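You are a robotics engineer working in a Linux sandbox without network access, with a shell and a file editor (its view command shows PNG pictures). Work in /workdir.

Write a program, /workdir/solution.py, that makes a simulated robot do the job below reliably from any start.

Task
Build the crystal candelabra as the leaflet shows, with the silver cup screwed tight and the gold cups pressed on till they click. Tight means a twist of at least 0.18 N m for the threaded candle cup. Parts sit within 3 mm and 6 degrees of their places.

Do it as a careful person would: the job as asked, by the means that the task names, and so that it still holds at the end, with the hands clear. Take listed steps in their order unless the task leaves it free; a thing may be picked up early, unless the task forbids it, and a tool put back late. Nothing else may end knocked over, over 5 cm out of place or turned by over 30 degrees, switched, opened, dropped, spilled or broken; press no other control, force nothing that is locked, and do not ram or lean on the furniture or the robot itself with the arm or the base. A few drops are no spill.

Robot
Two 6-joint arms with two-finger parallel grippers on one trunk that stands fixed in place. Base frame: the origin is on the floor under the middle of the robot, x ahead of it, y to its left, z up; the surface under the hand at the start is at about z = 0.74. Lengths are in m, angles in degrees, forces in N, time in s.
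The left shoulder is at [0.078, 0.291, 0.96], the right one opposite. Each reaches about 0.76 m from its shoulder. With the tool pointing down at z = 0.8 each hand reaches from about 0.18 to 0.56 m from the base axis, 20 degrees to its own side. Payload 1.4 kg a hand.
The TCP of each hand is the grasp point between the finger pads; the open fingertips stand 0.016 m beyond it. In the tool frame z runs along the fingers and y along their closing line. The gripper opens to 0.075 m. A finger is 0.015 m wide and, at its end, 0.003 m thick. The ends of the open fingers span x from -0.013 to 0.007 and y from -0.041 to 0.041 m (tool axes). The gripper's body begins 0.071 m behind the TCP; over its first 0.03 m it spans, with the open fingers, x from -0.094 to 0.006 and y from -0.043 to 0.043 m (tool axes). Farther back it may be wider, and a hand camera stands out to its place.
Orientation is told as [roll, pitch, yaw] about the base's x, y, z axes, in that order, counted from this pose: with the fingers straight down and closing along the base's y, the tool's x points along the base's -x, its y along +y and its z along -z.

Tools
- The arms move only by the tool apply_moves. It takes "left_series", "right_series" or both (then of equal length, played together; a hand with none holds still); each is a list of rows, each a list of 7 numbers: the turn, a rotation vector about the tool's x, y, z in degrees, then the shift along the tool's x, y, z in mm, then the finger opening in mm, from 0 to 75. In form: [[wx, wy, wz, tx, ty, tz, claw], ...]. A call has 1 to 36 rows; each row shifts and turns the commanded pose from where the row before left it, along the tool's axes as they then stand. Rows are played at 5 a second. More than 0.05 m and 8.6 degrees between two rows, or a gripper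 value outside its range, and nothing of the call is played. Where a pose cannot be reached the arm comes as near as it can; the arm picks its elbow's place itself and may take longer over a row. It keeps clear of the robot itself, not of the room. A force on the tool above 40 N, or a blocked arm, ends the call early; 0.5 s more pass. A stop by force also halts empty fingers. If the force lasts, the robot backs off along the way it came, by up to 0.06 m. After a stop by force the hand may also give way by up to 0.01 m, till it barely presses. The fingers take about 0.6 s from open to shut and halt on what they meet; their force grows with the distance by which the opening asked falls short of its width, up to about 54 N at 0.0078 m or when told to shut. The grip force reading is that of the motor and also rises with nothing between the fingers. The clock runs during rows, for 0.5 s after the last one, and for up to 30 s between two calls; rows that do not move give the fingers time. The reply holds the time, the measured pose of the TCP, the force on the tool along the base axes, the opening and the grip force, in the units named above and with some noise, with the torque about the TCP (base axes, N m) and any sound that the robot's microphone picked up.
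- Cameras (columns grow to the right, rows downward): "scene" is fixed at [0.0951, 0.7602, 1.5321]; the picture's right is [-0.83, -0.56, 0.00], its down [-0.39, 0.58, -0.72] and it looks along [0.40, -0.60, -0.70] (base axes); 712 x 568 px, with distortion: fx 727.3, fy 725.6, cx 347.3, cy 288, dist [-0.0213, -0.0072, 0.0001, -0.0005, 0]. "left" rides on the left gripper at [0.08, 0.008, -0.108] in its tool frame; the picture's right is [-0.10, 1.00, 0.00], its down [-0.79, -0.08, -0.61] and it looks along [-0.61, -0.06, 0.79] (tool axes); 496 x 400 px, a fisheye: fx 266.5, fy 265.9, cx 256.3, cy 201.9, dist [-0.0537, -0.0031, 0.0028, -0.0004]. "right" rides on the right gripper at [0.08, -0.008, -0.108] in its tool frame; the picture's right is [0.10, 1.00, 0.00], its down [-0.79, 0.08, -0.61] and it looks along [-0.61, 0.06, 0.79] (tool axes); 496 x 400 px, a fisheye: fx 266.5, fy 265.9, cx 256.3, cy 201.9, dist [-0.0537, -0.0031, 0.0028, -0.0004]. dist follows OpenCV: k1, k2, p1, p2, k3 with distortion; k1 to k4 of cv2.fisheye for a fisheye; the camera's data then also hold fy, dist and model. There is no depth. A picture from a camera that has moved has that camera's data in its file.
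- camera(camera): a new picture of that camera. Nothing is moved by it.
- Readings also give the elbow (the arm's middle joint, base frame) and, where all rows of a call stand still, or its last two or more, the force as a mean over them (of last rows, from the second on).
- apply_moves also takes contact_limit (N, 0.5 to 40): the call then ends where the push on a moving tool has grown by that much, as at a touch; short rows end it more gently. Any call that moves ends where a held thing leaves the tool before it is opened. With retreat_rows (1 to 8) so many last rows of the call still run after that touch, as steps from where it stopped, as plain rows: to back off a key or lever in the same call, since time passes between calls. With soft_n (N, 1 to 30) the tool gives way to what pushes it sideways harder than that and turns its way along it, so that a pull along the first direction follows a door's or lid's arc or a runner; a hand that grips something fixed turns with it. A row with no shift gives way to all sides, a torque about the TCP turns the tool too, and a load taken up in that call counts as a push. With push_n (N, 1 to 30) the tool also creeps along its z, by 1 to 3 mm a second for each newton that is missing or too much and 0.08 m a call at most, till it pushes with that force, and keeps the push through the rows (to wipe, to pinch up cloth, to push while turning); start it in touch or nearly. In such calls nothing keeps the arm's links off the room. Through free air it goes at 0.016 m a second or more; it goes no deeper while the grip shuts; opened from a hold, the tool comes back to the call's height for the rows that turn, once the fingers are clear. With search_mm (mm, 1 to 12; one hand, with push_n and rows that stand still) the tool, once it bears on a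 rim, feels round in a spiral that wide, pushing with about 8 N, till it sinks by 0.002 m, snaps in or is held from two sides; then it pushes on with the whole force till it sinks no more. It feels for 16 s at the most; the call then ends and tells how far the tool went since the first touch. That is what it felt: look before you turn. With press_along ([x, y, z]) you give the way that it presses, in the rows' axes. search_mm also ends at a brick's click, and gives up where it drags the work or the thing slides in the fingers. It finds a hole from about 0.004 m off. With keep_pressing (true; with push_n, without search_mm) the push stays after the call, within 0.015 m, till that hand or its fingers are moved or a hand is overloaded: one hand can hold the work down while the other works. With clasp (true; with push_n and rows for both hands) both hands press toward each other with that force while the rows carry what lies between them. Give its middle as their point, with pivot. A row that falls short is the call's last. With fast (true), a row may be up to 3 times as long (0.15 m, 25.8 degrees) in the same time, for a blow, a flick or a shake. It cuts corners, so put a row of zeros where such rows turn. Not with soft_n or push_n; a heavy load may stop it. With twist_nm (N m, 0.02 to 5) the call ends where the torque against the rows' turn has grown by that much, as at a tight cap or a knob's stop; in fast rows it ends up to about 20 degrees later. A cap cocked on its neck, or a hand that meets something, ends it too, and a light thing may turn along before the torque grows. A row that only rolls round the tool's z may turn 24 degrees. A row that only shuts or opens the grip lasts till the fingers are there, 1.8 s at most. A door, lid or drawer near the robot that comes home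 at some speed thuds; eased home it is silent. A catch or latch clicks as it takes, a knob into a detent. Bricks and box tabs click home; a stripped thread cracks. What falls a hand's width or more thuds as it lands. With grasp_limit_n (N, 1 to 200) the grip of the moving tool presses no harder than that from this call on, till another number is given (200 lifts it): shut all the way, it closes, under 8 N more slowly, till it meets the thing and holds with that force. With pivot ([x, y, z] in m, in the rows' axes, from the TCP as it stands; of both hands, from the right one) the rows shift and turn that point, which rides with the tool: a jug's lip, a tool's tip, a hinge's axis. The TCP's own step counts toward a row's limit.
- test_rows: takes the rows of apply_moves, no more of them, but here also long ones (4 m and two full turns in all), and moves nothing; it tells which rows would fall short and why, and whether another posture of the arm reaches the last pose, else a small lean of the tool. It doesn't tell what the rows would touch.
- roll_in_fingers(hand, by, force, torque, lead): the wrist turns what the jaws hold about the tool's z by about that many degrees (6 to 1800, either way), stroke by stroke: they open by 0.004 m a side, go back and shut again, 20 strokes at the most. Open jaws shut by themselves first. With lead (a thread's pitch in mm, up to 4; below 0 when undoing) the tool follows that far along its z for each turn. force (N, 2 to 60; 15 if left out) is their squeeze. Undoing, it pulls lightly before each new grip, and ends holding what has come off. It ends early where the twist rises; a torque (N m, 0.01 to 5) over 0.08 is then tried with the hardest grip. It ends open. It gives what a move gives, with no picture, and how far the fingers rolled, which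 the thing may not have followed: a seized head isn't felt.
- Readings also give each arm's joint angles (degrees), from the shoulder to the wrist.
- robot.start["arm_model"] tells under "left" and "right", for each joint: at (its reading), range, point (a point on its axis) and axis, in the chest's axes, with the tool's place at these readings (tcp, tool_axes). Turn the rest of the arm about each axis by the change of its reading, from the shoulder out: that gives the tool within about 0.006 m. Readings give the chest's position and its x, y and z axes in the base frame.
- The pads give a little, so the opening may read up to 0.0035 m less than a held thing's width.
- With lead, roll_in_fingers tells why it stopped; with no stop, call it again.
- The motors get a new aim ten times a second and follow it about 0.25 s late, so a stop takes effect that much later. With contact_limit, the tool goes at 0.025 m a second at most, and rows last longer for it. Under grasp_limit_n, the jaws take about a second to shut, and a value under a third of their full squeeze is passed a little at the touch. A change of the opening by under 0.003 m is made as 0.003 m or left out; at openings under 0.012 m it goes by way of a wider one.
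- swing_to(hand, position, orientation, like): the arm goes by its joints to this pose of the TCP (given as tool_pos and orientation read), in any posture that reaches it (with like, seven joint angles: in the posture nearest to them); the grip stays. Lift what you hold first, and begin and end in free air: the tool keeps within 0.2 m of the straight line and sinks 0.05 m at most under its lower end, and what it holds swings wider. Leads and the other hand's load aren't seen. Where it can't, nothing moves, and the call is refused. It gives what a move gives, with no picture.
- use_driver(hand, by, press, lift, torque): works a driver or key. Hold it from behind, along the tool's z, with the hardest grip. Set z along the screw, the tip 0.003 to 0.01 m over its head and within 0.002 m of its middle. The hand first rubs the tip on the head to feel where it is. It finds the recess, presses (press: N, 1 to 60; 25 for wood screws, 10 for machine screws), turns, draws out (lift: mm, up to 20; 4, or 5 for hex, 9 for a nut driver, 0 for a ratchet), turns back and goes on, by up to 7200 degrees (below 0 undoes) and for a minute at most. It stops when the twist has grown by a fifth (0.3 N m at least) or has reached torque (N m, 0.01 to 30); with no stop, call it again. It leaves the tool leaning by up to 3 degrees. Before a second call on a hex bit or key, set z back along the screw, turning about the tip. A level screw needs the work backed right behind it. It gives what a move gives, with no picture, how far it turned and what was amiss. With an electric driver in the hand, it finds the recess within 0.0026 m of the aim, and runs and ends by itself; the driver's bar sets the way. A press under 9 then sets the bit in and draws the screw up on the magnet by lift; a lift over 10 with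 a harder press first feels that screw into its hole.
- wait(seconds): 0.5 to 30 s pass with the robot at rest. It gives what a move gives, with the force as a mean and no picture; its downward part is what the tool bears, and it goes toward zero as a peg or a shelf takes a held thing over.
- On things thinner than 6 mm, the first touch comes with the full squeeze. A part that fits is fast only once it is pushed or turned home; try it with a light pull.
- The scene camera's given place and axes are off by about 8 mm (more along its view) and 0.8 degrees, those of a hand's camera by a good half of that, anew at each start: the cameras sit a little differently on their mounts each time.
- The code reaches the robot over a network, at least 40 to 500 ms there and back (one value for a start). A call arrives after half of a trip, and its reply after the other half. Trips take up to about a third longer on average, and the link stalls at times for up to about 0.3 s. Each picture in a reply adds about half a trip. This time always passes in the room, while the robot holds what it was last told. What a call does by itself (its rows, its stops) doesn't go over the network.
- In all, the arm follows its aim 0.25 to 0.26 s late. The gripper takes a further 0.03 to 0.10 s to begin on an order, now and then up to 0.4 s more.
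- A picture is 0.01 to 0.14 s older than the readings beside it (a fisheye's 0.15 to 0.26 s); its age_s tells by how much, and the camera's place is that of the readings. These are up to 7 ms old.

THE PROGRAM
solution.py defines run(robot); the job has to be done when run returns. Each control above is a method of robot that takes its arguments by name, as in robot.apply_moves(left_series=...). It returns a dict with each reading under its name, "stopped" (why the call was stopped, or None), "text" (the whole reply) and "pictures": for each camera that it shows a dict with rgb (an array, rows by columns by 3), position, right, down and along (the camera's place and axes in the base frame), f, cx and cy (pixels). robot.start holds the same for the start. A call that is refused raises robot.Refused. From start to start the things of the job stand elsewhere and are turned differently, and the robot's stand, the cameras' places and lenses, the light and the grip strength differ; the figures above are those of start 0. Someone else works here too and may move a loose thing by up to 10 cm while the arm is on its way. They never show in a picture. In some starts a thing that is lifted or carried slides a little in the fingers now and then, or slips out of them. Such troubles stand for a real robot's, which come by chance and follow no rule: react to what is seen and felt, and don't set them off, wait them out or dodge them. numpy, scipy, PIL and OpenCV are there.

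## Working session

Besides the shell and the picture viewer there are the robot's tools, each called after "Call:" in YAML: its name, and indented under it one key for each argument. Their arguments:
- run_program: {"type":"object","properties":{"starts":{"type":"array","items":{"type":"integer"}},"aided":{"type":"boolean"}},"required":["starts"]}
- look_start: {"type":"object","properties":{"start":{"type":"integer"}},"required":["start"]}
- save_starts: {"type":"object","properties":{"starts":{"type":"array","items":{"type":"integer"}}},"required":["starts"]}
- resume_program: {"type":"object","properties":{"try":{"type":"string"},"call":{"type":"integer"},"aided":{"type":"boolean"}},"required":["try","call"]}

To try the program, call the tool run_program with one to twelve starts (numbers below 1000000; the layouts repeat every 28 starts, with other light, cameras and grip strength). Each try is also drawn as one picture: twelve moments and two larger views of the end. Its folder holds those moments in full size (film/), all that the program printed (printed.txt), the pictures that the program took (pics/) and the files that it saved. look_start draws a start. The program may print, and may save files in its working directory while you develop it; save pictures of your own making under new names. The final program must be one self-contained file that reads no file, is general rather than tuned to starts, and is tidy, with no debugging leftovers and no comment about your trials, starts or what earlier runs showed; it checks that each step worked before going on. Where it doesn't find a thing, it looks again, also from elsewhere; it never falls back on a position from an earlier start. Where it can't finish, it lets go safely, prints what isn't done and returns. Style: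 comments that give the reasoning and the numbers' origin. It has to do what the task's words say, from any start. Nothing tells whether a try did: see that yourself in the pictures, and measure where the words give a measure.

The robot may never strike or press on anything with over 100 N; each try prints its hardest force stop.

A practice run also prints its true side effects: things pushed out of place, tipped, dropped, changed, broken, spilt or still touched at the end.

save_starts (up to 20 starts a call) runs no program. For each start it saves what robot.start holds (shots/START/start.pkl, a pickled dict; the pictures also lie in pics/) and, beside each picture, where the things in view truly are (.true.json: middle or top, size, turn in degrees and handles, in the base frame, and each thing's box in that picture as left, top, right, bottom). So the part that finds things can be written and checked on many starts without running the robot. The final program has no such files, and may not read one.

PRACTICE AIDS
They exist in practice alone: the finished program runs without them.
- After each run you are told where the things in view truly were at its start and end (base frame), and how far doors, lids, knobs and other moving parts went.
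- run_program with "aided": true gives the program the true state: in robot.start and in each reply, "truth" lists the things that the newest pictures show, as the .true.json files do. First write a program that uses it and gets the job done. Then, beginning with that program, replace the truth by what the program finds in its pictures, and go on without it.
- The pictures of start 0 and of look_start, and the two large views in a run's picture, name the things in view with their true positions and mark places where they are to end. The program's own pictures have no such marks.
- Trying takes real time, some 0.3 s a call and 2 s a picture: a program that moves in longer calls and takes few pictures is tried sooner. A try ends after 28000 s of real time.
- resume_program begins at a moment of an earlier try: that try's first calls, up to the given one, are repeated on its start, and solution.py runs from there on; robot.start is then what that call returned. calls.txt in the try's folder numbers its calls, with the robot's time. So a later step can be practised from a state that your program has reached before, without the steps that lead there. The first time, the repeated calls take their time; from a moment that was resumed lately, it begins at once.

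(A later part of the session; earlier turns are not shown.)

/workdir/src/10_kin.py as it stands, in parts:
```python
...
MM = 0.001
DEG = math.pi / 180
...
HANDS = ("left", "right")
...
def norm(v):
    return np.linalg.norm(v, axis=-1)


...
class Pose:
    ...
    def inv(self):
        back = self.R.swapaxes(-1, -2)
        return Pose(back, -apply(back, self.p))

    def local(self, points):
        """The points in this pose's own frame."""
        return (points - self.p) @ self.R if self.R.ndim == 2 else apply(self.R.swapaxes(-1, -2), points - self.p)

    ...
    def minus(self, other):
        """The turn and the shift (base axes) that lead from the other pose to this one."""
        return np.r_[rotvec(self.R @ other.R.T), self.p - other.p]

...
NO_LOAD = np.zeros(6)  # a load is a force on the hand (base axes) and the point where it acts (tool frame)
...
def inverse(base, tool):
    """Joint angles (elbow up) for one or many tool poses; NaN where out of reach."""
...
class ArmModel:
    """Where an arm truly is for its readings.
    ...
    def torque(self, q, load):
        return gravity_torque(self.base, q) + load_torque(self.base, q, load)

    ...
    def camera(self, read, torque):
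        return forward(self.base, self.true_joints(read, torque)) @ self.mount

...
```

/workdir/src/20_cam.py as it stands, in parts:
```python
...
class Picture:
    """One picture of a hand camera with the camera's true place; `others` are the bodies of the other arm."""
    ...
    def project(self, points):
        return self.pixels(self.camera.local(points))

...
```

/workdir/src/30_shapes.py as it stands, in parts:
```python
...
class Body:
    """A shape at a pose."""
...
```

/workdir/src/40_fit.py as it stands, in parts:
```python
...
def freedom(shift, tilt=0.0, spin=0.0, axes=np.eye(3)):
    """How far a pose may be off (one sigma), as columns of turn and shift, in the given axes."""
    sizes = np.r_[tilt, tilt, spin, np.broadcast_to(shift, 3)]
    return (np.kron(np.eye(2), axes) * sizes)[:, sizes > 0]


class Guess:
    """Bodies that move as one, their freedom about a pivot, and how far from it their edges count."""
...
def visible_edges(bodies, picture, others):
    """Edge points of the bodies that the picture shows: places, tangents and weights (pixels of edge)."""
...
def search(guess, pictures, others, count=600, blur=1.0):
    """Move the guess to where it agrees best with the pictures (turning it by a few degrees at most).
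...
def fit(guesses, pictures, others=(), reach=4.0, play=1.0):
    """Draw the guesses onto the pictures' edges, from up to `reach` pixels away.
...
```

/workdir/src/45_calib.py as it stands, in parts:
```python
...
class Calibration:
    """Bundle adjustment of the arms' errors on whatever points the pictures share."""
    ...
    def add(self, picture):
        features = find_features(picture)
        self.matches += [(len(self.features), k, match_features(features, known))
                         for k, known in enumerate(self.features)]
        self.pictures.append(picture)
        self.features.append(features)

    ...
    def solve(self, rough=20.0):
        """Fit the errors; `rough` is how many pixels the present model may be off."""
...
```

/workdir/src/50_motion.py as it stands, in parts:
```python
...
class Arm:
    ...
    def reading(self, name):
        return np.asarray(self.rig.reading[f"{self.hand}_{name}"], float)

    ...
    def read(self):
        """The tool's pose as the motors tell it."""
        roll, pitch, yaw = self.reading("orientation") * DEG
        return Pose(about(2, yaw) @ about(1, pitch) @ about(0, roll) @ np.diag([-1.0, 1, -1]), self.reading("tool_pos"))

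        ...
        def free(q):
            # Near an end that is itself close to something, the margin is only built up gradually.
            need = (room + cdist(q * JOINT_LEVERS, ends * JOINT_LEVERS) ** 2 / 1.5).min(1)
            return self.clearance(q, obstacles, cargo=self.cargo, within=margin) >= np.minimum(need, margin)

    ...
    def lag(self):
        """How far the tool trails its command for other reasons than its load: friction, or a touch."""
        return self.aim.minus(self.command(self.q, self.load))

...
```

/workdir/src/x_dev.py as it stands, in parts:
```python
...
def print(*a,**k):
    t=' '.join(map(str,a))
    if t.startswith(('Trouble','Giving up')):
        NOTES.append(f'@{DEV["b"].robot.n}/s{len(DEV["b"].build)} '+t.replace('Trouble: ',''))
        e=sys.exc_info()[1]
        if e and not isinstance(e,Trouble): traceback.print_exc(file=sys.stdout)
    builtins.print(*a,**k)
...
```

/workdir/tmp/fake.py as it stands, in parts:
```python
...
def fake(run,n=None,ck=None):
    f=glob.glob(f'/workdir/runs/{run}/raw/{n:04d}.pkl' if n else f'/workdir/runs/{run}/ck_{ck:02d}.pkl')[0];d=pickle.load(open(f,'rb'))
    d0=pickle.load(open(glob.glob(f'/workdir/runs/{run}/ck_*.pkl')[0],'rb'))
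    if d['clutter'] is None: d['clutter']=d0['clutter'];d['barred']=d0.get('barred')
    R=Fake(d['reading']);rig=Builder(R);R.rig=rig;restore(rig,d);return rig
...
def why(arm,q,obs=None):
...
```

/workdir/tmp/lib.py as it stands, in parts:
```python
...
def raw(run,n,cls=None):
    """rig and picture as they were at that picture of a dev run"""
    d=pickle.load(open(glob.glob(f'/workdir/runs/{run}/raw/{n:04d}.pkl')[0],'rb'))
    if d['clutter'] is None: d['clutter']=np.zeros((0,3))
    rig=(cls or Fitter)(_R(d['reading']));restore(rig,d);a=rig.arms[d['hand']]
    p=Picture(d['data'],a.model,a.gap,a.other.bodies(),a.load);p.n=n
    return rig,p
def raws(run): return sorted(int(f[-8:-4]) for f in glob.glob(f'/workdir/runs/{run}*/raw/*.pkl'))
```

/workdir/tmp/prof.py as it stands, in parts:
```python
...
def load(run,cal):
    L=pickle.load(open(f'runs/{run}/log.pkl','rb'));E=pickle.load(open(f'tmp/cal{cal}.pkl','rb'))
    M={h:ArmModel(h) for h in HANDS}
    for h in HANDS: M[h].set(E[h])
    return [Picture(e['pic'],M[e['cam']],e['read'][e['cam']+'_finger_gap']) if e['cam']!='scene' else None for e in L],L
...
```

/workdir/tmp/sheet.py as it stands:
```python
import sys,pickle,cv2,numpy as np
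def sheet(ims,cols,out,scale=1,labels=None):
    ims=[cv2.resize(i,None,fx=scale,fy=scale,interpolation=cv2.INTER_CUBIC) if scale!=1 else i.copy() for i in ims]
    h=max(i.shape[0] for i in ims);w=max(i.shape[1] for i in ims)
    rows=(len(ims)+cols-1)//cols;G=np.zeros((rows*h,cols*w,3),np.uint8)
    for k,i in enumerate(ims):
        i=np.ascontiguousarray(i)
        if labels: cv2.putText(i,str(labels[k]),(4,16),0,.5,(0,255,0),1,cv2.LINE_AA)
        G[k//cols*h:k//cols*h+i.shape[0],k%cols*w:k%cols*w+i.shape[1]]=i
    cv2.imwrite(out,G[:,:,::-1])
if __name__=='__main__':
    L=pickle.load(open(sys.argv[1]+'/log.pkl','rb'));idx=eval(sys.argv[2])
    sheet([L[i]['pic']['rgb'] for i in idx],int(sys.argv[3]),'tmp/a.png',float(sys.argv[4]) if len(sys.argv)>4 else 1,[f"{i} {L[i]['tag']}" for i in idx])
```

View /workdir/tmp/a.png

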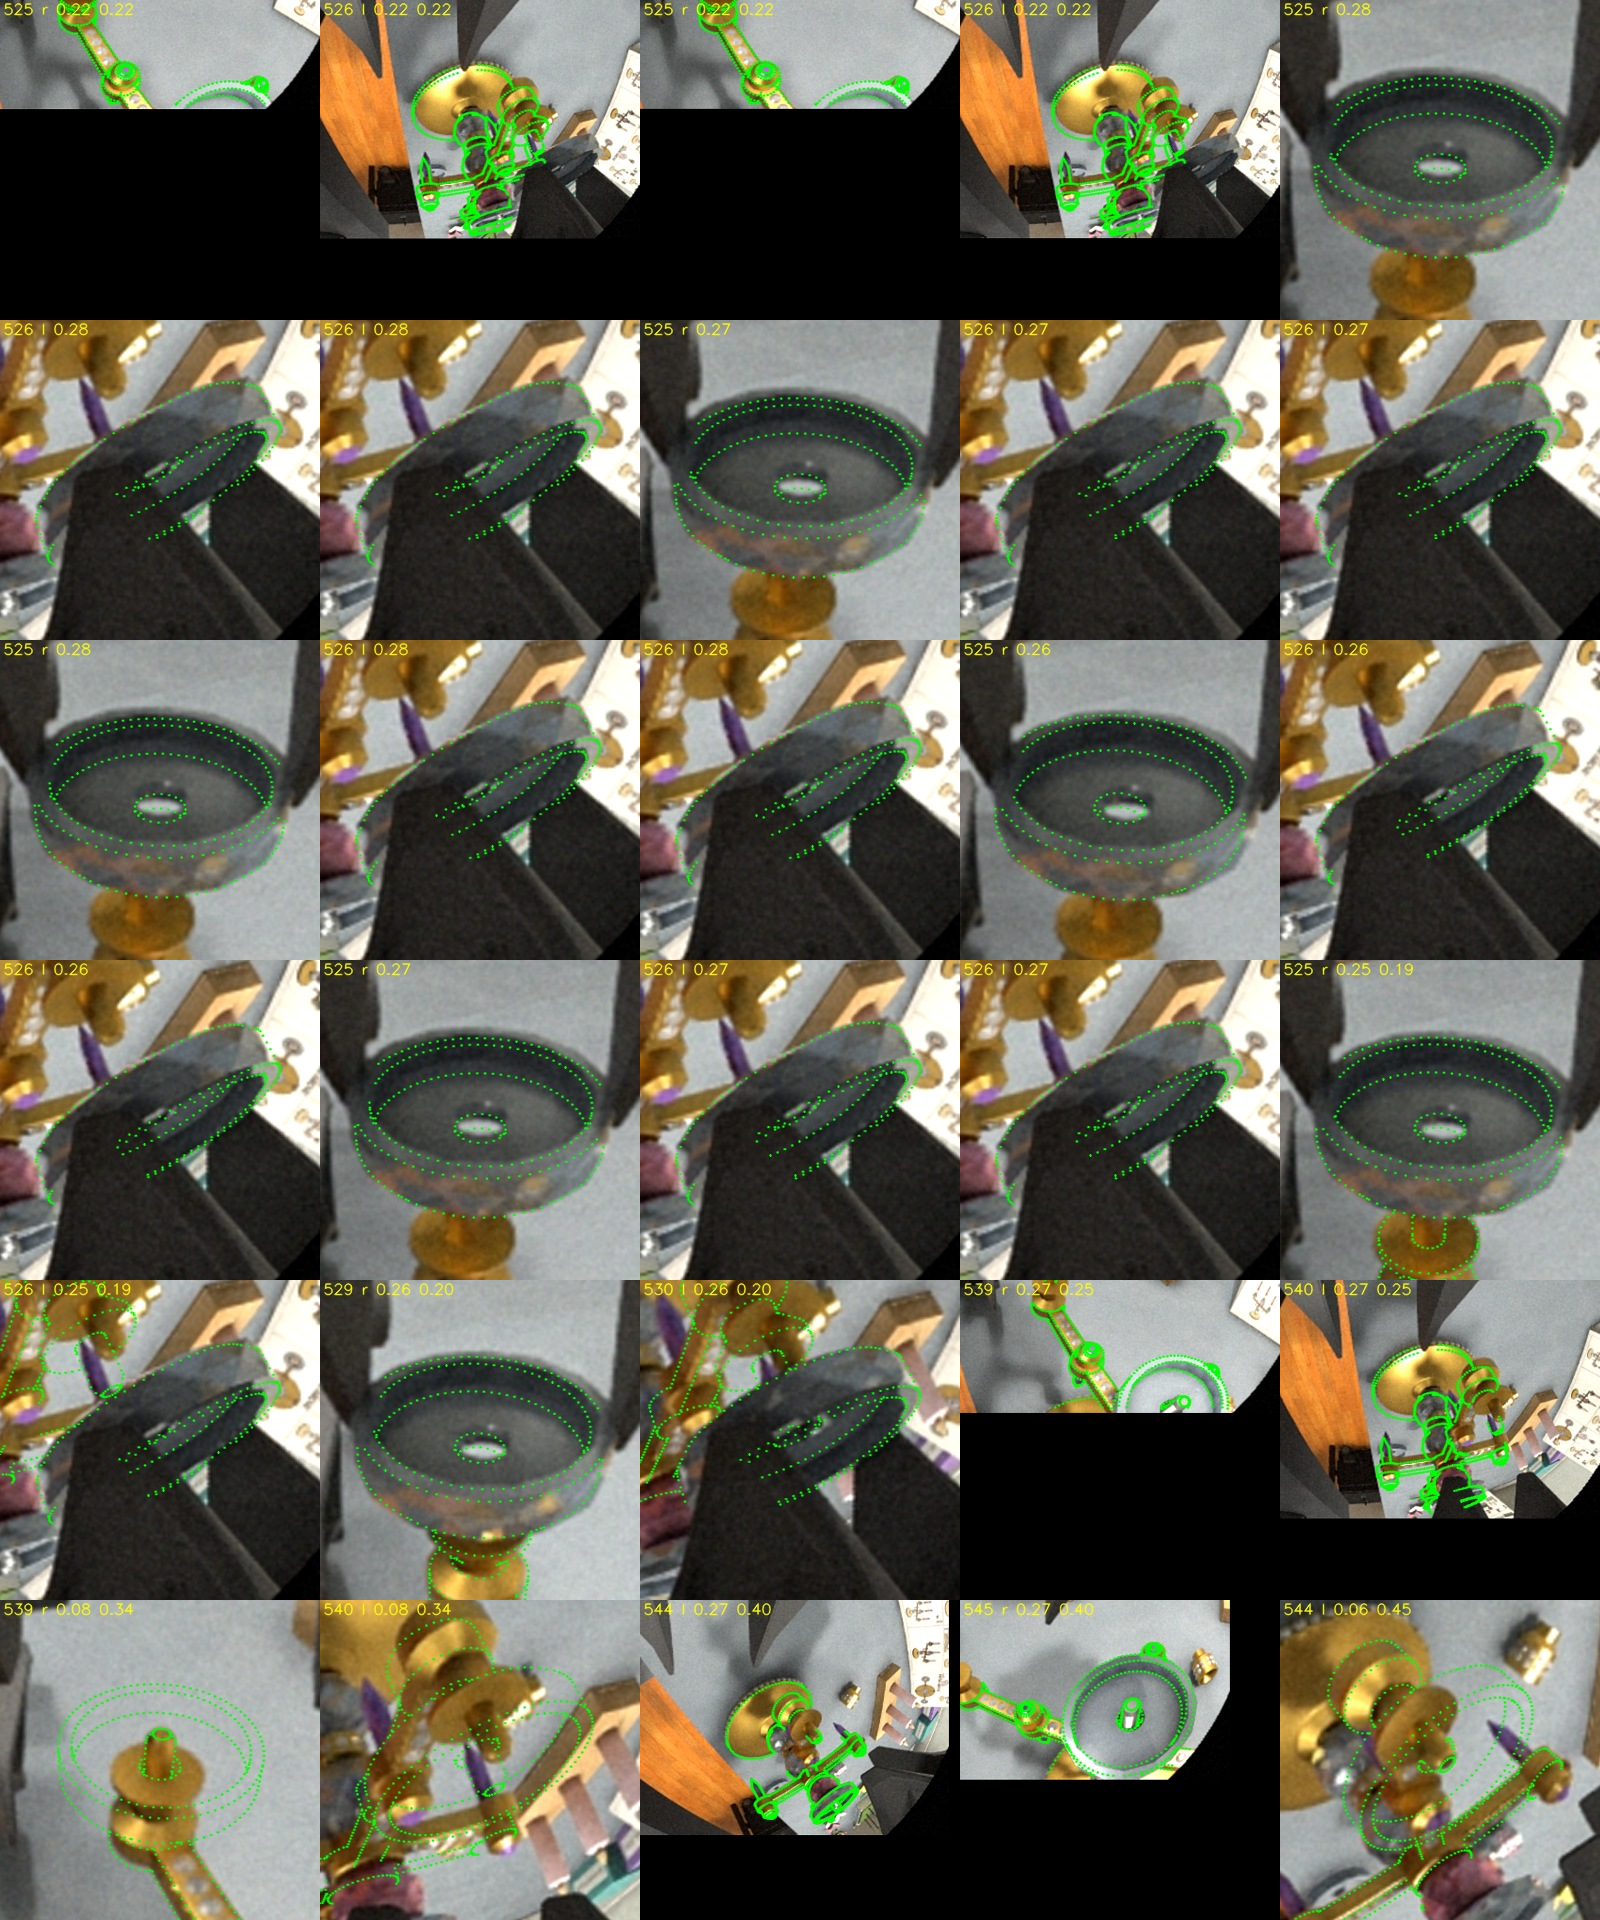

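```bash
cd /workdir; export OMP_NUM_THREADS=1 OPENBLAS_NUM_THREADS=1; cd tmp; cat > a2.py <<'E'
from fake import *
run='051_start38'
for n in (508,526,530,540,544):
    rig,p=raw(run,n);a=rig.arms['left']
    print(n,p.hand,'read',np.round(inverse(a.model.stated,a.read)/DEG,1),'true',np.round(a.q/DEG,1),'tau',np.round(a.model.torque(a.q,NO_LOAD),2),'lag',np.round(a.lag[3:]/MM,1),'F',rig.reading['left_contact_force'],rig.reading['left_ft_torque'])
print(np.round(a.model.errors[:6]/DEG,2),np.round(a.model.errors[6:12]/DEG,3),np.round(a.model.errors[12:15]/DEG,2),np.round(a.model.errors[15:18]/MM,1))
rig=fake(run,526);a=rig.arms['left'];print(why(a,a.q))
ims=[]
for n in (526,540):
    rig,p=raw(run,n);im=cv2.resize(p.rgb,None,fx=1.8,fy=1.8,interpolation=cv2.INTER_CUBIC)
    bodies=rig.parts+rig.arms['right'].bodies()[:4]
    pts,t,w=visible_edges(bodies,p,[])
    for x in p.project(pts)*1.8+.4: cv2.circle(im,(int(x[0]*8),int(x[1]*8)),4,(0,255,0),-1,cv2.LINE_AA,3)
    ims.append(im[::-1,::-1])
cv2.imwrite('a.png',np.hstack(ims)[:,:,::-1])
E
rm -f a.png; python3 a2.py; cat ../src/40_fit.py
```

```text
508 left read [-25.7 -25.2  54.4  11.   -9.4 -35.2] true [-25.6 -25.   54.   15.7  -8.6 -37. ] tau [-0.04  2.5   6.15  1.24  0.05  0.  ] lag [ 0.1 -3.2 -1.5] F [1.0, -0.6, 0.5] [0.04, 0.0, 0.01]
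526 left read [ -2.2  35.6  62.4 -10.5 -74.3 -87.4] true [ -2.1  36.   61.7  -6.1 -73.1 -89.2] tau [-0.04  5.77  0.96  0.16  0.53  0.  ] lag [-0.8  1.9  0.7] F [-0.6, -1.1, 1.1] [0.01, -0.01, -0.01]
530 left read [ -2.1  35.5  62.3  -9.9 -74.2 -87.1] true [ -2.   35.9  61.7  -5.5 -73.1 -88.9] tau [-0.04  5.76  0.96  0.15  0.53 -0.  ] lag [-0.5  1.5  0.7] F [-0.4, -0.3, 1.5] [0.05, -0.02, 0.03]
540 left read [ -2.1  35.6  62.3  -9.9 -74.3 -87.1] true [ -2.   36.   61.7  -5.5 -73.2 -88.9] tau [-0.04  5.77  0.95  0.15  0.53  0.  ] lag [-0.6  1.5  0.7] F [0.6, -1.0, 0.1] [-0.01, -0.03, -0.02]
544 left read [  3.1  38.8  29.3  53.1 -54.5 -35.5] true [  3.2  39.3  28.7  57.3 -53.4 -37.3] tau [-0.03  7.74  2.54 -0.61  0.37  0.  ] lag [-0.5 -0.1 -0.8] F [-1.7, -0.9, 1.0] [-0.03, -0.04, -0.01]
[ 0.11  0.12 -0.68  4.34  0.71 -1.81] [0.   0.05 0.04 0.33 0.85 0.  ] [ 0.22 -0.42 -0.17] [ 2.1  4.7 -2.1]
([(22.5, 'palm', 'table'), (23.8, 'finger', 'cross arm'), (26.9, 'finger', 'table')], 'slack', 12.9)

# ======================================================================================
# Fitting shapes to the edges in pictures
# ======================================================================================

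def sample(image, pixels, mode=cv2.INTER_LINEAR):
    """The image's values at any array of pixels; zero outside."""
    spots = np.ascontiguousarray(pixels, np.float32).reshape(-1, 2)
    padded = np.zeros((-(-len(spots) // 1024) * 1024 + 1024, 2), np.float32)
    padded[:len(spots)] = spots
    values = cv2.remap(image, padded.reshape(-1, 1024, 2), None, mode)
    return values.reshape((-1,) + image.shape[2:])[:len(spots)].reshape(pixels.shape[:-1] + image.shape[2:])


class EdgeMap:
    """A picture's colour gradients, and from them how strongly an edge of each direction shows."""

    # Brightness and two colour differences. Those count more, since shadows leave them alone.
    CHANNELS = np.array([[0.33, 0.34, 0.33], [0.8, -0.8, 0], [0.4, 0.4, -0.8]], np.float32)

    def __init__(self, rgb):
        image = cv2.GaussianBlur(rgb.astype(np.float32) @ self.CHANNELS.T, (0, 0), 0.6)
        self.dx, self.dy = (cv2.Scharr(image, cv2.CV_32F, *d) / 32 for d in ((1, 0), (0, 1)))
        xx, yy, xy = ((a * b).sum(2) for a, b in ((self.dx, self.dx), (self.dy, self.dy), (self.dx, self.dy)))
        self.grain = math.sqrt(np.percentile((xx + yy)[100:300, 100:400], 30)) + 0.2
        usual = cv2.GaussianBlur(xx + yy, (0, 0), 1.5) + (2.5 * self.grain) ** 2
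        # Doubled-angle form: against a curve's doubled normal it gives about 1 on an edge along the
        # curve, -1 on one across it, and nothing on average in clutter.
        field = np.stack([xx - yy, 2 * xy], -1) / usual[..., None]
        self.fields = {0: field / np.maximum(norm(field), 1)[..., None]}

    def agreement(self, pixels, normals, blur=0):
        """How well the picture, within about `blur` pixels, shows edges with these normals."""
        if blur not in self.fields:
            self.fields[blur] = cv2.GaussianBlur(self.fields[0], (0, 0), blur) * math.hypot(1, blur)
        field, x, y = sample(self.fields[blur], pixels), normals[..., 0], normals[..., 1]
        return field[..., 0] * (x * x - y * y) + field[..., 1] * 2 * x * y

    def peaks(self, pixels, normals, reach):
        """Edges met along each normal: their offsets (pixels) and their strengths (0 to 1, 0 for none)."""
        steps = np.arange(-reach - 0.5, reach + 0.6, 0.5)
        spots = pixels[:, None] + normals[:, None] * steps[:, None]
        dx, dy = sample(self.dx, spots, cv2.INTER_CUBIC), sample(self.dy, spots, cv2.INTER_CUBIC)
        x, y = normals[:, 0, None, None], normals[:, 1, None, None]
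        across, along = norm(dx * x + dy * y), norm(dy * x - dx * y)
        before, here, after = across[:, :-2], across[:, 1:-1], across[:, 2:]
        offset = steps[1:-1] + 0.25 * (after - before) / np.maximum(2 * here - before - after, 1e-6)
        clear = np.maximum(here**2 - 3 * along[:, 1:-1] ** 2, 0)
        strength = clear / (here**2 + (3 * self.grain) ** 2) * np.sqrt(here / (across.max(1)[:, None] + 1e-6))
        peak = (here > before) & (here >= after)
        return np.where(peak, offset, 0), strength * peak


def freedom(shift, tilt=0.0, spin=0.0, axes=np.eye(3)):
    """How far a pose may be off (one sigma), as columns of turn and shift, in the given axes."""
    sizes = np.r_[tilt, tilt, spin, np.broadcast_to(shift, 3)]
    return (np.kron(np.eye(2), axes) * sizes)[:, sizes > 0]


class Guess:
    """Bodies that move as one, their freedom about a pivot, and how far from it their edges count."""

    def __init__(self, bodies, free, pivot=None, within=np.inf):
        self.bodies, self.free, self.within = bodies, free, within
        self.pivot = bodies[0].middle if pivot is None else pivot
        self.start, self.state = [body.pose for body in bodies], np.zeros(free.shape[1])
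        self.score = self.seen = 0.0

    def set(self, state):
        """Move the bodies by so many sigmas of each freedom."""
        self.state, move = state, self.free @ state
        for body, pose in zip(self.bodies, self.start):
            body.pose = pose.turned(turn(move[:3]), self.pivot).shifted(move[3:])

    @property
    def centre(self):
        return self.pivot + self.free[3:] @ self.state

    def edges(self, picture, others):
        edges = visible_edges(self.bodies, picture, others)
        return [column[norm(edges[0] - self.centre) < self.within] for column in edges]


def visible_edges(bodies, picture, others):
    """Edge points of the bodies that the picture shows: places, tangents and weights (pixels of edge)."""
    eye, found = picture.camera.p, []
    for body in bodies:
        points, tangents, normals, weights = body.shape.edges(body.pose.local(eye))
        found.append((body.pose @ points, tangents @ body.pose.R.T, normals @ body.pose.R.T, weights))
    points, tangents, normals, weights = [np.concatenate(column) for column in zip(*found)]
    keep = np.nonzero(sample(picture.free, picture.project(points), cv2.INTER_NEAREST))[0]
    keep = keep[~hidden(points[keep] + 0.4 * MM * normals[keep], eye, list(bodies) + others + picture.others)]
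    points, tangents = points[keep], tangents[keep]
    shown = norm(np.cross(tangents, unit(points - eye))) * picture.focal[0] / norm(points - eye)
    return points, tangents, weights[keep] * shown


def edge_normals(picture, points, tangents):
    """Where edge points lie in the picture, and the directions across the edges there."""
    pixels = picture.project(points)
    return pixels, unit(picture.project(points + 1e-4 * tangents) - pixels)[..., ::-1] * [1, -1]


def search(guess, pictures, others, count=600, blur=1.0):
    """Move the guess to where it agrees best with the pictures (turning it by a few degrees at most).

    Tries `count` states over its freedom, then more round the best of them; returns the best merit.
    """
    random, centre, views = np.random.default_rng(0), guess.centre, [guess.edges(p, others) for p in pictures]

    def merits(states, blur):
        moves = (states - guess.state) @ guess.free.T
        R, total = turn(moves[:, :3]).transpose(0, 2, 1), -2 * (states**2).sum(1)
        for picture, (points, tangents, weights) in zip(pictures, views):
            every = len(points) // 100 + 1  # a hundred points a picture are enough here
            moved = centre + moves[:, None, 3:] + (points[::every] - centre) @ R
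            pixels, normals = edge_normals(picture, moved, tangents[::every] @ R)
            total += picture.edges.agreement(pixels, normals, blur) @ weights[::every] * every
        return total

    size = len(guess.state)
    states = np.r_[[guess.state], random.normal(0, 1.1, (count, size))]
    best = states[np.argsort(-merits(states, blur))[:8]]
    states = (best + random.normal(0, min(0.4, 1.5 * count ** (-1 / size)), (count // 16, 8, size))).reshape(-1, size)
    states = np.r_[best, states]
    total = merits(states, min(blur, 1.0))
    guess.set(states[np.argmax(total)])
    return total.max()


def fit(guesses, pictures, others=(), reach=4.0, play=1.0):
    """Draw the guesses onto the pictures' edges, from up to `reach` pixels away.

    Each camera may be off a little too, alike for all guesses, so their places relative to each
    other come out better than their own. Sets each guess's score (0 to 1) and pixels of edge seen.
    """
    ends = np.cumsum([0] + [len(g.state) for g in guesses] + [6] * len(pictures))
    blocks = [slice(a, b) for a, b in zip(ends, ends[1:])]
    cameras = blocks[len(guesses):]
    loose, nudges = np.r_[[0.1 * DEG] * 3, [0.3 * MM] * 3] * play, np.zeros((len(pictures), 6))
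    tolerances = np.r_[np.geomspace(reach / 2, 0.6, 5), 0.6]
    for round_, tolerance in enumerate(tolerances):
        if round_ % 3 == 0:  # which edges show changes little from round to round
            rest = [list(others) + [b for h in guesses if h is not g for b in h.bodies] for g in guesses]
            edges = [[g.edges(p, r) for p in pictures] for g, r in zip(guesses, rest)]
            frames = [g.bodies[0].pose.inv() for g in guesses]
        now = np.concatenate([g.state for g in guesses] + [nudges.ravel()])
        H, b = np.eye(len(now)), -now
        for guess, block, frame, views in zip(guesses, blocks, frames, edges):
            moved, guess.score, guess.seen = guess.bodies[0].pose @ frame, 0.0, 1e-6
            for picture, own, nudge, (points, tangents, weights) in zip(pictures, cameras, nudges * loose, views):
                if not len(points):
                    continue
                eye = picture.camera.p
                points, tangents = moved @ points, tangents @ moved.R.T
                shown = points + nudge[3:] + np.cross(nudge[:3], points - eye)
                pixels, normals = edge_normals(picture, shown, tangents)
                offsets, strengths = picture.edges.peaks(pixels, normals, max(2.0, round(2.5 * tolerance)))
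                pull = strengths * np.exp(-0.5 * (offsets / tolerance) ** 2)
                miss, sure = (pull * offsets).sum(1) / (pull.sum(1) + 1e-9), pull.max(1)
                beside = picture.project(shown[:, None] + 1e-5 * np.eye(3))
                slope = ((beside - pixels[:, None]) * normals[:, None]).sum(2) / 1e-5
                J = np.zeros((len(points), len(now)))
                J[:, block] = np.c_[np.cross(points - guess.centre, slope), slope] @ guess.free
                J[:, own] = np.c_[np.cross(points - eye, slope), slope] * loose
                # An edge's errors hang together over some 8 pixels of its length.
                weighted = J.T * (weights * sure / 8 / tolerance**2)
                H, b = H + weighted @ J, b + weighted @ miss
                guess.score, guess.seen = guess.score + weights @ sure, guess.seen + weights.sum()
            guess.score /= guess.seen
        now = now + 1.3 * np.linalg.solve(H, b)  # a little over the step, since the pull of an edge falls short
        for guess, block in zip(guesses, blocks):
            guess.set(now[block])
        nudges = now[ends[len(guesses)]:].reshape(-1, 6)
```

View /workdir/tmp/a.png

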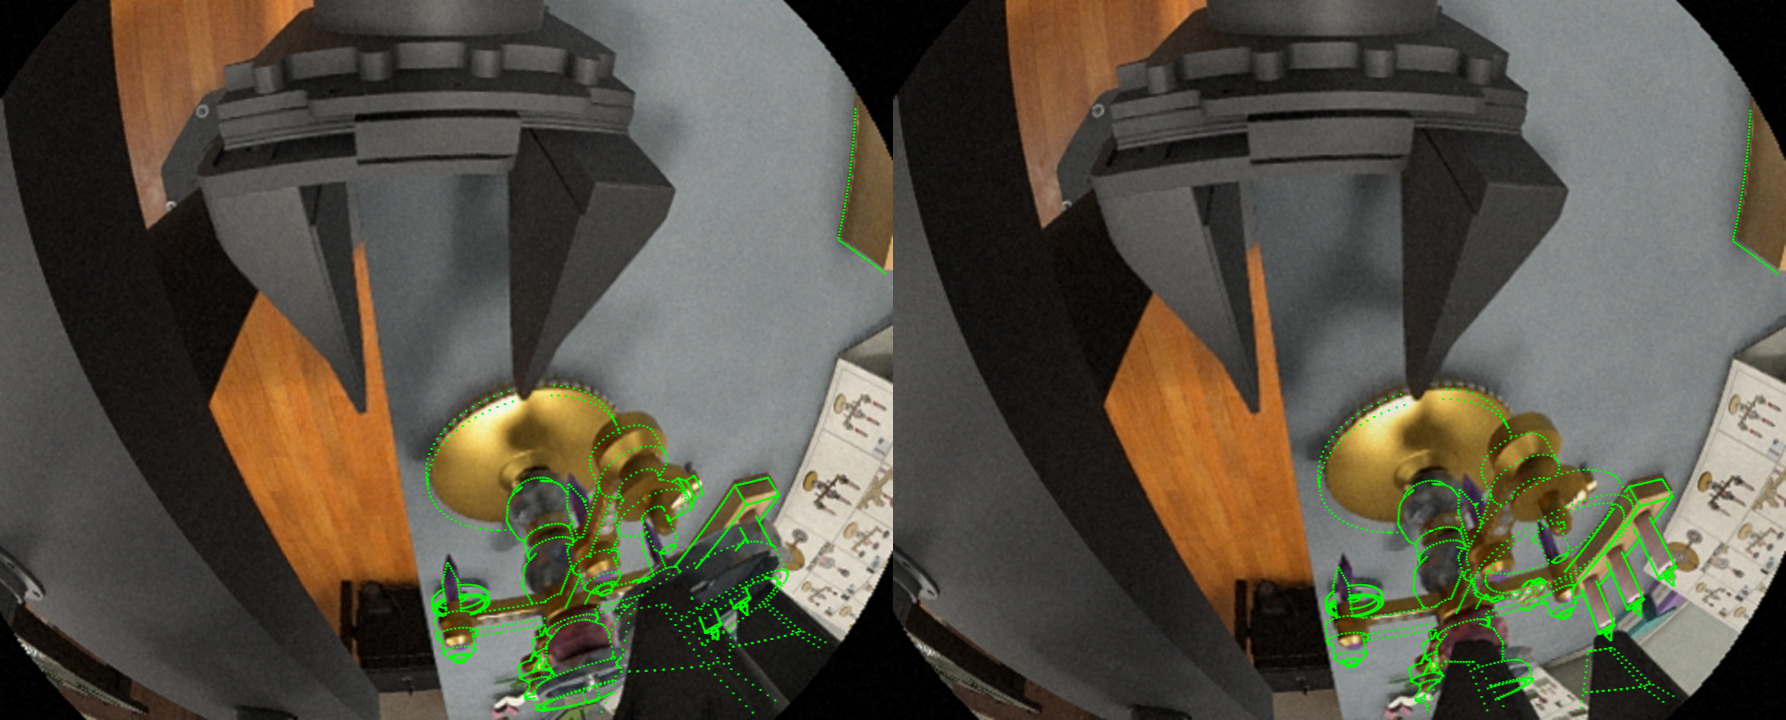

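```bash
cd /workdir; export OMP_NUM_THREADS=1 OPENBLAS_NUM_THREADS=1; cat src/45_calib.py; ls runs | tail -50 | tr '\n' ' '; python3 - <<'E'
import re,glob,numpy as np
S=[]
for f in sorted(glob.glob('/workdir/runs/04[6-9]*/printed.txt')+glob.glob('/workdir/runs/05[01]*/printed.txt')):
    s=[(float(m[3]),int(m[1])) for m in re.finditer(r'fit@\[(\d+), (\d+)\] foot s=[\d.]+ n=\d+ .*?; cross arm s=([\d.]+)',open(f).read())]
    if s: print(f.split('/')[3],len(s),np.round(np.median([a for a,_ in s]),2),sorted(s)[:4])
E
```

```text
def find_features(picture):
    """SIFT points off the gripper, as rays in the camera's axes and unit descriptors."""
    grey = cv2.cvtColor(picture.rgb, cv2.COLOR_RGB2GRAY)
    mask = cv2.erode(picture.free.astype(np.uint8), np.ones((9, 9), np.uint8))
    points, looks = cv2.SIFT_create(contrastThreshold=0.02).detectAndCompute(grey, mask)
    if len(points) < 2:
        return np.zeros((0, 3)), np.zeros((0, 128), np.float32)
    # Large blobs shift with the viewpoint. OpenCV's SIFT reads a quarter pixel too far.
    small = np.array([p.size < 6 for p in points])
    rays = picture.local_rays(np.array([p.pt for p in points]) - 0.25)
    return rays[small], np.sqrt(looks / looks.sum(1, keepdims=True))[small]


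def match_features(a, b):
    """Index pairs that choose each other clearly and agree on one relative camera pose."""
    (rays_a, looks_a), (rays_b, looks_b) = a, b
    none = np.zeros((0, 2), int)
    if min(len(rays_a), len(rays_b)) < 15:
        return none
    alike = looks_a @ looks_b.T
    best = alike.argmax(1)
    second, first = (1 - np.partition(alike, -2, axis=1)[:, -2:]).T
    # Lowe's ratio test of 0.8, on squared distances.
    i = np.nonzero((alike.argmax(0)[best] == np.arange(len(best))) & (first < 0.64 * second))[0]
    if len(i) < 15:
        return none
    u, v = rays_a[i], rays_b[best[i]]
    _, good = cv2.findEssentialMat(u[:, :2] / u[:, 2:], v[:, :2] / v[:, 2:], np.eye(3), cv2.RANSAC, 0.999, 0.004)
    return none if good is None or good.sum() < 15 else np.c_[i, best[i]][good[:, 0] > 0]


class Calibration:
    """Bundle adjustment of the arms' errors on whatever points the pictures share."""

    # What the model leaves unexplained in a single picture (play in the joints).
    PLAY = np.r_[[0.07 * DEG] * 3, [0.15 * MM] * 3]

    def __init__(self, models):
        self.models, self.pictures, self.features, self.matches = models, [], [], []

    def add(self, picture):
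        features = find_features(picture)
        self.matches += [(len(self.features), k, match_features(features, known))
                         for k, known in enumerate(self.features)]
        self.pictures.append(picture)
        self.features.append(features)

    def tracks(self):
        """Chains of matched points, one per picture at most, as (picture, track, ray) arrays."""
        chain = {}
        for i, k, pairs in sorted(self.matches, key=lambda m: -len(m[2])):
            for a, b in pairs.tolist():
                one, two = chain.setdefault((i, a), {i: a}), chain.setdefault((k, b), {k: b})
                if one is not two and not one.keys() & two.keys():
                    one.update(two)
                    chain.update({seen: one for seen in two.items()})
        chains = [c for c in {id(c): c for c in chain.values()}.values() if len(c) >= 3]
        seen = [(i, n, self.features[i][0][a]) for n, c in enumerate(chains) for i, a in c.items()]
        if len(chains) < 100:
            raise Trouble("the pictures share too few points to calibrate the arms")
        return [np.array(column) for column in zip(*seen)]

    def solve(self, rough=20.0):
        """Fit the errors; `rough` is how many pixels the present model may be off."""
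        shot, track, local = self.tracks()
        count, points, each = len(self.pictures), track.max() + 1, len(ArmModel.USUAL)
        focal = self.pictures[0].focal[0]
        nudges, weight, far = np.zeros((count, 6)), np.ones(len(shot)), np.ones(len(shot))
        prior = np.r_[ArmModel.SCATTER, ArmModel.SCATTER, np.tile(self.PLAY, count)] ** -2.0

        def total(index, size, values):
            out = np.zeros((size,) + values.shape[1:])
            np.add.at(out, index, values)
            return out

        # The tolerance shrinks step by step, so that wrong matches drop out as the model improves.
        for tolerance in np.r_[np.geomspace(rough, 0.7, 14), [0.7] * 4]:
            eye = np.array([p.camera.p for p in self.pictures])[shot]
            ray = np.einsum("nij,nj->ni", np.array([p.camera.R for p in self.pictures])[shot], local)
            for _ in range(2):
                across = (np.eye(3) - ray[:, :, None] * ray[:, None]) * (weight / far**2)[:, None, None]
                place = np.linalg.solve(total(track, points, across) + 1e-9 * np.eye(3),
                                        total(track, points, across @ eye[..., None]))[..., 0]
                far = np.maximum(norm(place[track] - eye), 0.1)
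            to = unit(place[track] - eye)
            miss = (to - ray) * focal
            weight = (1 + (norm(miss) / tolerance) ** 2) ** -2.0 * (far > 0.1) + 1e-6
            by_point = (np.eye(3) - to[:, :, None] * to[:, None]) * (focal / far)[:, None, None]
            J = np.concatenate([skew(ray) * focal, -by_point, by_point], 2)
            weighted = J.transpose(0, 2, 1) * (weight * 2 / tolerance**2)[:, None, None]
            H, g = weighted @ J, (weighted @ miss[..., None])[..., 0]
            # Eliminate the points (Schur complement), which leaves six unknowns a picture.
            cross = np.zeros((count, 6, points, 3))
            cross[shot, :, track] = H[:, :6, 6:]
            inner = np.linalg.inv(total(track, points, H[:, 6:, 6:]) + 0.01 * np.eye(3))
            through = (cross.reshape(-1, points, 3).swapaxes(0, 1) @ inner).swapaxes(0, 1).reshape(6 * count, -1)
            S = -through @ cross.reshape(6 * count, -1).T
            b = total(shot, count, g[:, :6]).ravel() - through @ total(track, points, g[:, 6:]).ravel()
            # Those follow from the errors of the picture's arm and from its own play.
            T = np.c_[np.zeros((6 * count, 2 * each)), np.eye(6 * count)]
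            for i, (picture, own) in enumerate(zip(self.pictures, total(shot, count, H[:, :6, :6]))):
                rows, first = slice(6 * i, 6 * i + 6), each * HANDS.index(picture.hand)
                S[rows, rows] += own
                T[rows, first:first + each] = picture.model.camera_slopes(picture.read, picture.torque)
            now = np.concatenate([self.models[h].errors - ArmModel.USUAL for h in HANDS] + [nudges.ravel()])
            step = -np.linalg.solve(T.T @ S @ T + np.diag(prior), T.T @ b + prior * now)
            for k, hand in enumerate(HANDS):
                self.models[hand].set(self.models[hand].errors + step[each * k:each * (k + 1)])
            nudges += step[2 * each:].reshape(-1, 6)
            for picture, nudge in zip(self.pictures, nudges):
                picture.place(nudge)
        # With the right errors, half of the points are met within some 0.3 pixels.
        if np.median(norm(miss)) > 1.5:
            raise Trouble("the pictures do not agree on the arms' errors")

041_start11 041_start12 041_start13 041_start14 041_start15 041_start16 042_start15 043_start15 044_start12 045_start11 045_start12 045_start14 046_start17 046_start18 046_start19 046_start20 046_start21 046_start22 047_start23 047_start24 047_start25 047_start26 047_start27 048_start28 048_start29 049_start30 049_start31 049_start32 049_start33 049_start34 049_start35 049_start36 049_start37 050_start30 050_start31 050_start32 050_start33 050_start34 050_start35 050_start36 050_start37 051_start38 051_start39 051_start40 051_start41 051_start42 051_start43 051_start44 051_start65 052_start41 046_start17 36 0.44 [(0.4, 762), (0.41, 722), (0.41, 830), (0.41, 880)]
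046_start18 37 0.38 [(0.33, 525), (0.33, 928), (0.33, 928), (0.34, 538)]
046_start19 37 0.43 [(0.39, 364), (0.4, 580), (0.4, 710), (0.4, 758)]
046_start20 36 0.42 [(0.39, 468), (0.39, 555), (0.39, 590), (0.39, 724)]
046_start21 37 0.46 [(0.35, 907), (0.38, 363), (0.39, 846), (0.4, 629)]
046_start22 38 0.43 [(0.32, 1067), (0.32, 1067), (0.32, 1067), (0.33, 1067)]
047_start23 37 0.43 [(0.28, 471), (0.36, 458), (0.38, 1034), (0.4, 615)]
047_start24 39 0.38 [(0.33, 471), (0.33, 613), (0.34, 598), (0.35, 856)]
047_start25 36 0.44 [(0.4, 506), (0.41, 575), (0.41, 850), (0.41, 900)]
047_start26 36 0.46 [(0.39, 621), (0.4, 356), (0.42, 607), (0.42, 932)]
047_start27 37 0.44 [(0.34, 705), (0.39, 710), (0.4, 348), (0.4, 424)]
048_start28 36 0.45 [(0.37, 592), (0.4, 426), (0.4, 579), (0.4, 884)]
048_start29 43 0.44 [(0.39, 599), (0.4, 422), (0.4, 755), (0.4, 769)]
050_start30 37 0.41 [(0.36, 923), (0.36, 923), (0.37, 923), (0.38, 623)]
050_start31 37 0.45 [(0.41, 633), (0.41, 647), (0.41, 963), (0.41, 963)]
050_start32 38 0.42 [(0.34, 1087), (0.35, 1087), (0.35, 1087), (0.36, 769)]
050_start33 37 0.38 [(0.34, 926), (0.35, 926), (0.36, 407), (0.36, 500)]
050_start34 36 0.44 [(0.36, 463), (0.36, 894), (0.37, 451), (0.37, 844)]
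050_start35 37 0.39 [(0.34, 870), (0.34, 870), (0.35, 870), (0.35, 870)]
050_start36 36 0.44 [(0.4, 621), (0.4, 637), (0.41, 538), (0.41, 572)]
050_start37 36 0.47 [(0.42, 420), (0.43, 408), (0.43, 563), (0.43, 807)]
051_start38 18 0.42 [(0.22, 525), (0.22, 525), (0.25, 539), (0.39, 338)]
051_start39 37 0.42 [(0.38, 535), (0.38, 643), (0.38, 656), (0.39, 687)]
051_start40 36 0.39 [(0.37, 611), (0.37, 676), (0.37, 732), (0.37, 744)]
051_start42 37 0.43 [(0.38, 891), (0.38, 891), (0.39, 487), (0.39, 584)]
051_start43 36 0.45 [(0.38, 658), (0.41, 768), (0.42, 574), (0.42, 674)]
051_start44 36 0.44 [(0.4, 338), (0.4, 438), (0.41, 368), (0.41, 553)]
051_start65 37 0.42 [(0.39, 557), (0.39, 806), (0.39, 924), (0.4, 473)]
```

```bash
cd /workdir; export OMP_NUM_THREADS=1 OPENBLAS_NUM_THREADS=1; cd tmp; cat > c1.py <<'E'
# camera error of single pictures against the work and the blocks
from lib import *
def cam_error(rig,p,count=3000,sh=4*MM,rot=0.5*DEG):
    held=[a.held for a in rig.arms.values()]
    bodies=[Body(b.shape,b.pose) for b in rig.parts if b not in held]
    out=[]
    for wide in (0,1):
        for b,o in zip(bodies,[b for b in rig.parts if b not in held]): b.pose=o.pose
        g=Guess(bodies,freedom(sh,rot,rot),p.camera.p)
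        if wide: search(g,[p],[h for h in held if h],count,2.0);search(g,[p],[h for h in held if h],count//3,1.0)
        fit([g],[p],[h for h in held if h],play=0.01)
        out.append((g.score,g.seen,-(g.free@g.state)))
    return max(out,key=lambda o:o[0])
if __name__=='__main__':
    run=sys.argv[1]
    for n in map(int,sys.argv[2:]):
        rig,p=raw(run,n);t=time.time();s,seen,e=cam_error(rig,p)
        print(n,p.hand,np.round(p.read/DEG),round(s,2),round(seen),'rot',e[:3]/DEG,'shift',e[3:]/MM,round(time.time()-t,1))
E
python3 c1.py 051_start38 499 500 507 508 525 526 530 539 540 544 545
```

```text
499 left [-26. -25.  54.  11.  -9. -35.] 0.42 2867 rot [0.23 0.1  0.28] shift [-0.96 -1.61  0.63] 0.7Traceback (most recent call last):
  File "/workdir/tmp/c1.py", line 17, in <module>
    rig,p=raw(run,n);t=time.time();s,seen,e=cam_error(rig,p)
          ~~~^^^^^^^
  File "/workdir/tmp/lib.py", line 21, in raw
    d=pickle.load(open(glob.glob(f'/workdir/runs/{run}/raw/{n:04d}.pkl')[0],'rb'))
                       ~~~~~~~~~~~~~~~~~~~~~~~~~~~~~~~~~~~~~~~~~~~~~~~~~^^^
IndexError: list index out of range
```

```bash
cd /workdir; export OMP_NUM_THREADS=1 OPENBLAS_NUM_THREADS=1; cd tmp; python3 c1.py 051_start38 507 508 525 526 530 539 540 544 545; cat > c2.py <<'E'
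# redo the calibration of a run and keep the covariance
from lib import *
import lib,inspect
src=open('/workdir/src/45_calib.py').read().replace("            step = -np.linalg.solve(","            self.info=T.T @ S @ T + np.diag(prior)\n            step = -np.linalg.solve(")
exec(src,lib.__dict__);Calibration=lib.Calibration
def calib(run):
    models={h:ArmModel(h) for h in HANDS};c=Calibration(models)
    for n in raws(run):
        d=pickle.load(open(f'/workdir/runs/{run}/raw/{n:04d}.pkl','rb'))
        if d['counts'][0]: break
        rig,p=raw(run,n);c.add(Picture(d['data'],models[d['hand']],rig.arms[d['hand']].gap,p.others))
    c.solve();return c,np.linalg.inv(c.info)[:48,:48]
if __name__=='__main__':
    run=sys.argv[1];c,C=calib(run);print(len(c.pictures))
    sc=np.r_[[DEG]*15,[MM]*3,[DEG]*3,[MM]*3]
    for k,h in enumerate(HANDS):
        print(h,c.models[h].errors/sc,'\n  sd',np.sqrt(np.diag(C))[24*k:24*k+24]/sc)
    pickle.dump(({h:m.errors for h,m in c.models.items()},C),open(f'cov_{run}.pkl','wb'))
    print('nudges',np.array([np.r_[p.camera.minus(p.model.camera(p.read,p.torque))] for p in c.pictures]).std(0)/np.r_[[DEG]*3,[MM]*3])
E
python3 c2.py 051_start38
```

```text
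507 right [44.  4. 19. 36.  4. -3.] 0.36 3380 rot [0.09 0.4  0.28] shift [ 0.82 -0.35  0.16] 0.6
508 left [-26. -25.  54.  11.  -9. -35.] 0.4 3076 rot [0.22 0.11 0.28] shift [-0.93 -1.54  0.72] 0.6
525 right [ 54.  31. -13.  47.   4.  -2.] 0.42 1364 rot [-0.09 -0.13  0.22] shift [ 0.74  0.11 -0.35] 0.3
526 left [ -2.  36.  62. -10. -74. -87.] 0.33 2372 rot [-0.11  0.01 -0.06] shift [-1.81 -1.31  5.23] 0.5
530 left [ -2.  36.  62. -10. -74. -87.] 0.33 2062 rot [0.14 0.19 0.02] shift [-3.75 -2.48  8.42] 0.5
539 right [56. 26. -6. 46.  1. -2.] 0.36 2088 rot [0.02 0.29 0.03] shift [ 0.34 -1.1   0.61] 0.3
540 left [ -2.  36.  62. -10. -74. -87.] 0.31 2715 rot [0.01 0.2  0.15] shift [-4.04 -2.62  7.62] 0.5
544 left [  3.  39.  29.  53. -54. -36.] 0.35 2722 rot [ 0.01 -0.22  0.18] shift [-3.28 -2.53  4.22] 0.6
545 right [40. 26. -3. 41. 21. 19.] 0.35 2931 rot [-0.09 -0.03  0.12] shift [-0.27 -0.5   0.33] 0.4
38
left [ 0.11  0.12 -0.68  4.34  0.71 -1.81  0.    0.05  0.04  0.33  0.85  0.    0.22 -0.42 -0.17  2.1   4.69 -2.1  -0.01 -1.17  0.04  8.47 -1.87 -7.51] 
  sd [0.36 0.14 0.19 0.2  0.04 0.29 0.   0.01 0.01 0.04 0.14 0.   0.04 0.04 0.29 0.27 0.67 0.46 0.2  0.22 0.27 3.98 3.55 3.74]
right [ 0.36 -0.28 -0.19  1.54 -1.72 -1.57  0.    0.05  0.04  0.35  0.86 -0.   -0.6   0.01  0.01 -4.61 -0.64  4.15  0.09 -1.13  0.13 -0.47  1.87 -3.48] 
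  sd [0.36 0.12 0.16 0.17 0.03 0.29 0.   0.01 0.01 0.03 0.12 0.   0.02 0.03 0.29 0.22 0.62 0.31 0.2  0.22 0.27 3.98 3.55 3.74]
nudges [0.05 0.06 0.11 0.06 0.1  0.05]
```

```bash
cd /workdir; export OMP_NUM_THREADS=1 OPENBLAS_NUM_THREADS=1; cd tmp; cat > c3.py <<'E'
from c1 import *
from lib import _R
import sys
def collect(run,hi=10000):
    out=[];last={}
    for n in raws(run):
        if n>hi: break
        d=pickle.load(open(f'/workdir/runs/{run}/raw/{n:04d}.pkl','rb'))
        if len(d['build'])<5: continue
        rig,p=raw(run,n)
        if p.hand in last and np.abs(last[p.hand]-p.read).max()<6*DEG: continue
        foot=rig.build[0]
        c=p.camera.local(foot.middle)
        if norm(c)>0.36 or c[2]/norm(c)<0.7: continue
        last[p.hand]=p.read
        s,seen,e=cam_error(rig,p,2000)
        if seen>1200: out.append(dict(n=n,hand=p.hand,read=p.read,torque=p.torque,score=s,seen=seen,e=e,errors=p.model.errors,cam=p.camera.p,foot=foot.pose.p))
    pickle.dump(out,open(f'ce_{run}.pkl','wb'));return out
if __name__=='__main__':
    for run in sys.argv[1:]:
        out=collect(run,700 if run=='051_start38' else 10000)
        if len(sys.argv)==2:
            for o in sorted(out,key=lambda o:o['hand']): print(o['n'],o['hand'][0],np.round(o['read']/DEG).astype(int),round(o['score'],2),'rot',o['e'][:3]/DEG,'shift',np.round(o['e'][3:]/MM,1))
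        else:
            for h in HANDS:
                w=sorted([o for o in out if o['hand']==h],key=lambda o:-norm(o['e'][3:]))
                print(run,h,len(w),'median',round(np.median([norm(o['e'][3:]) for o in w])/MM,1),'worst',[(o['n'],round(float(norm(o['e'][3:])/MM),1),np.round(o['read'][2:]/DEG).astype(int).tolist()) for o in w[:2]],flush=True)
E
time python3 c3.py 051_start38
```

```text
351 l [-33  16  43 -40 -46  18] 0.4 rot [-0.23  0.23  0.  ] shift [-0.6  0.5 -0.1]
370 l [-46 -15  63 -29  -5   3] 0.37 rot [-0.13  0.16  0.08] shift [ 1.2 -0.3 -0.6]
431 l [-81  30  -2  66  33  79] 0.46 rot [-0.34  0.55 -0.02] shift [ 4.2  3.1 -0. ]
463 l [-54  15   6  34   1  -2] 0.41 rot [0.01 0.16 0.3 ] shift [-1.2 -2.   0.3]
476 l [-54  10  25  20   1  -2] 0.36 rot [-0.19  0.38  0.19] shift [ 0.3  1.1 -0.5]
495 l [-26 -25  54  11  -9 -35] 0.42 rot [0.21 0.14 0.25] shift [-0.5 -1.3  0.7]
526 l [ -2  36  62 -10 -74 -87] 0.33 rot [-0.11  0.01 -0.06] shift [-1.8 -1.3  5.2]
544 l [  3  39  29  53 -54 -36] 0.35 rot [ 0.   -0.21  0.17] shift [-3.2 -2.5  4.2]
574 l [-40   1  25  36  -2   2] 0.37 rot [-0.17 -0.28 -0.23] shift [-0.4  1.7 -2.6]
598 l [-59  27  -3  68  -4 -12] 0.46 rot [-0.24  0.3   0.01] shift [-0.1  0.   1.1]
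616 l [ -25    4   17   74  -26 -100] 0.45 rot [-0.   -0.03  0.15] shift [ 0.9 -0.7  0.5]
371 r [ 47 -21  57  -1  -5  15] 0.42 rot [ 0.04 -0.   -0.08] shift [ 1.2  0.5 -0.5]
401 r [14 28  3 74 33 61] 0.49 rot [-0.09  0.14 -0.19] shift [2.1 0.4 0.2]
432 r [19 33 -6 80 38 94] 0.47 rot [ 0.18 -0.02 -0.03] shift [ 0.8 -0.6 -1.1]
464 r [ 6 -4 34 41 24 22] 0.39 rot [ 0.1  -0.13  0.16] shift [-0.1 -1.9 -1.2]
494 r [43  4 18 37  5 -3] 0.43 rot [0.13 0.29 0.15] shift [0.5 0.7 0.6]
575 r [ 72  -8  49  16 -11 -56] 0.33 rot [-0.1   0.11 -0.04] shift [ 1.2  1.3 -1.6]
653 r [  9 -10  24  66  -1  23] 0.39 rot [-0.03 -0.09 -0.15] shift [-1.4 -0.6  0.2]
662 r [ 25   5  16  77  27 103] 0.45 rot [-0.16 -0.11  0.04] shift [-1.   1.7  0.2]
674 r [ 18  18  -7  60  -1 -18] 0.42 rot [-0.24  0.17 -0.1 ] shift [ 0.3 -0.8  1.9]
677 r [ 26  30 -25  75   3 -36] 0.41 rot [-0.42  0.12 -0.06] shift [ 0.6 -0.   2.7]
real	0m9.887s
user	0m9.687s
sys	0m0.168s
```

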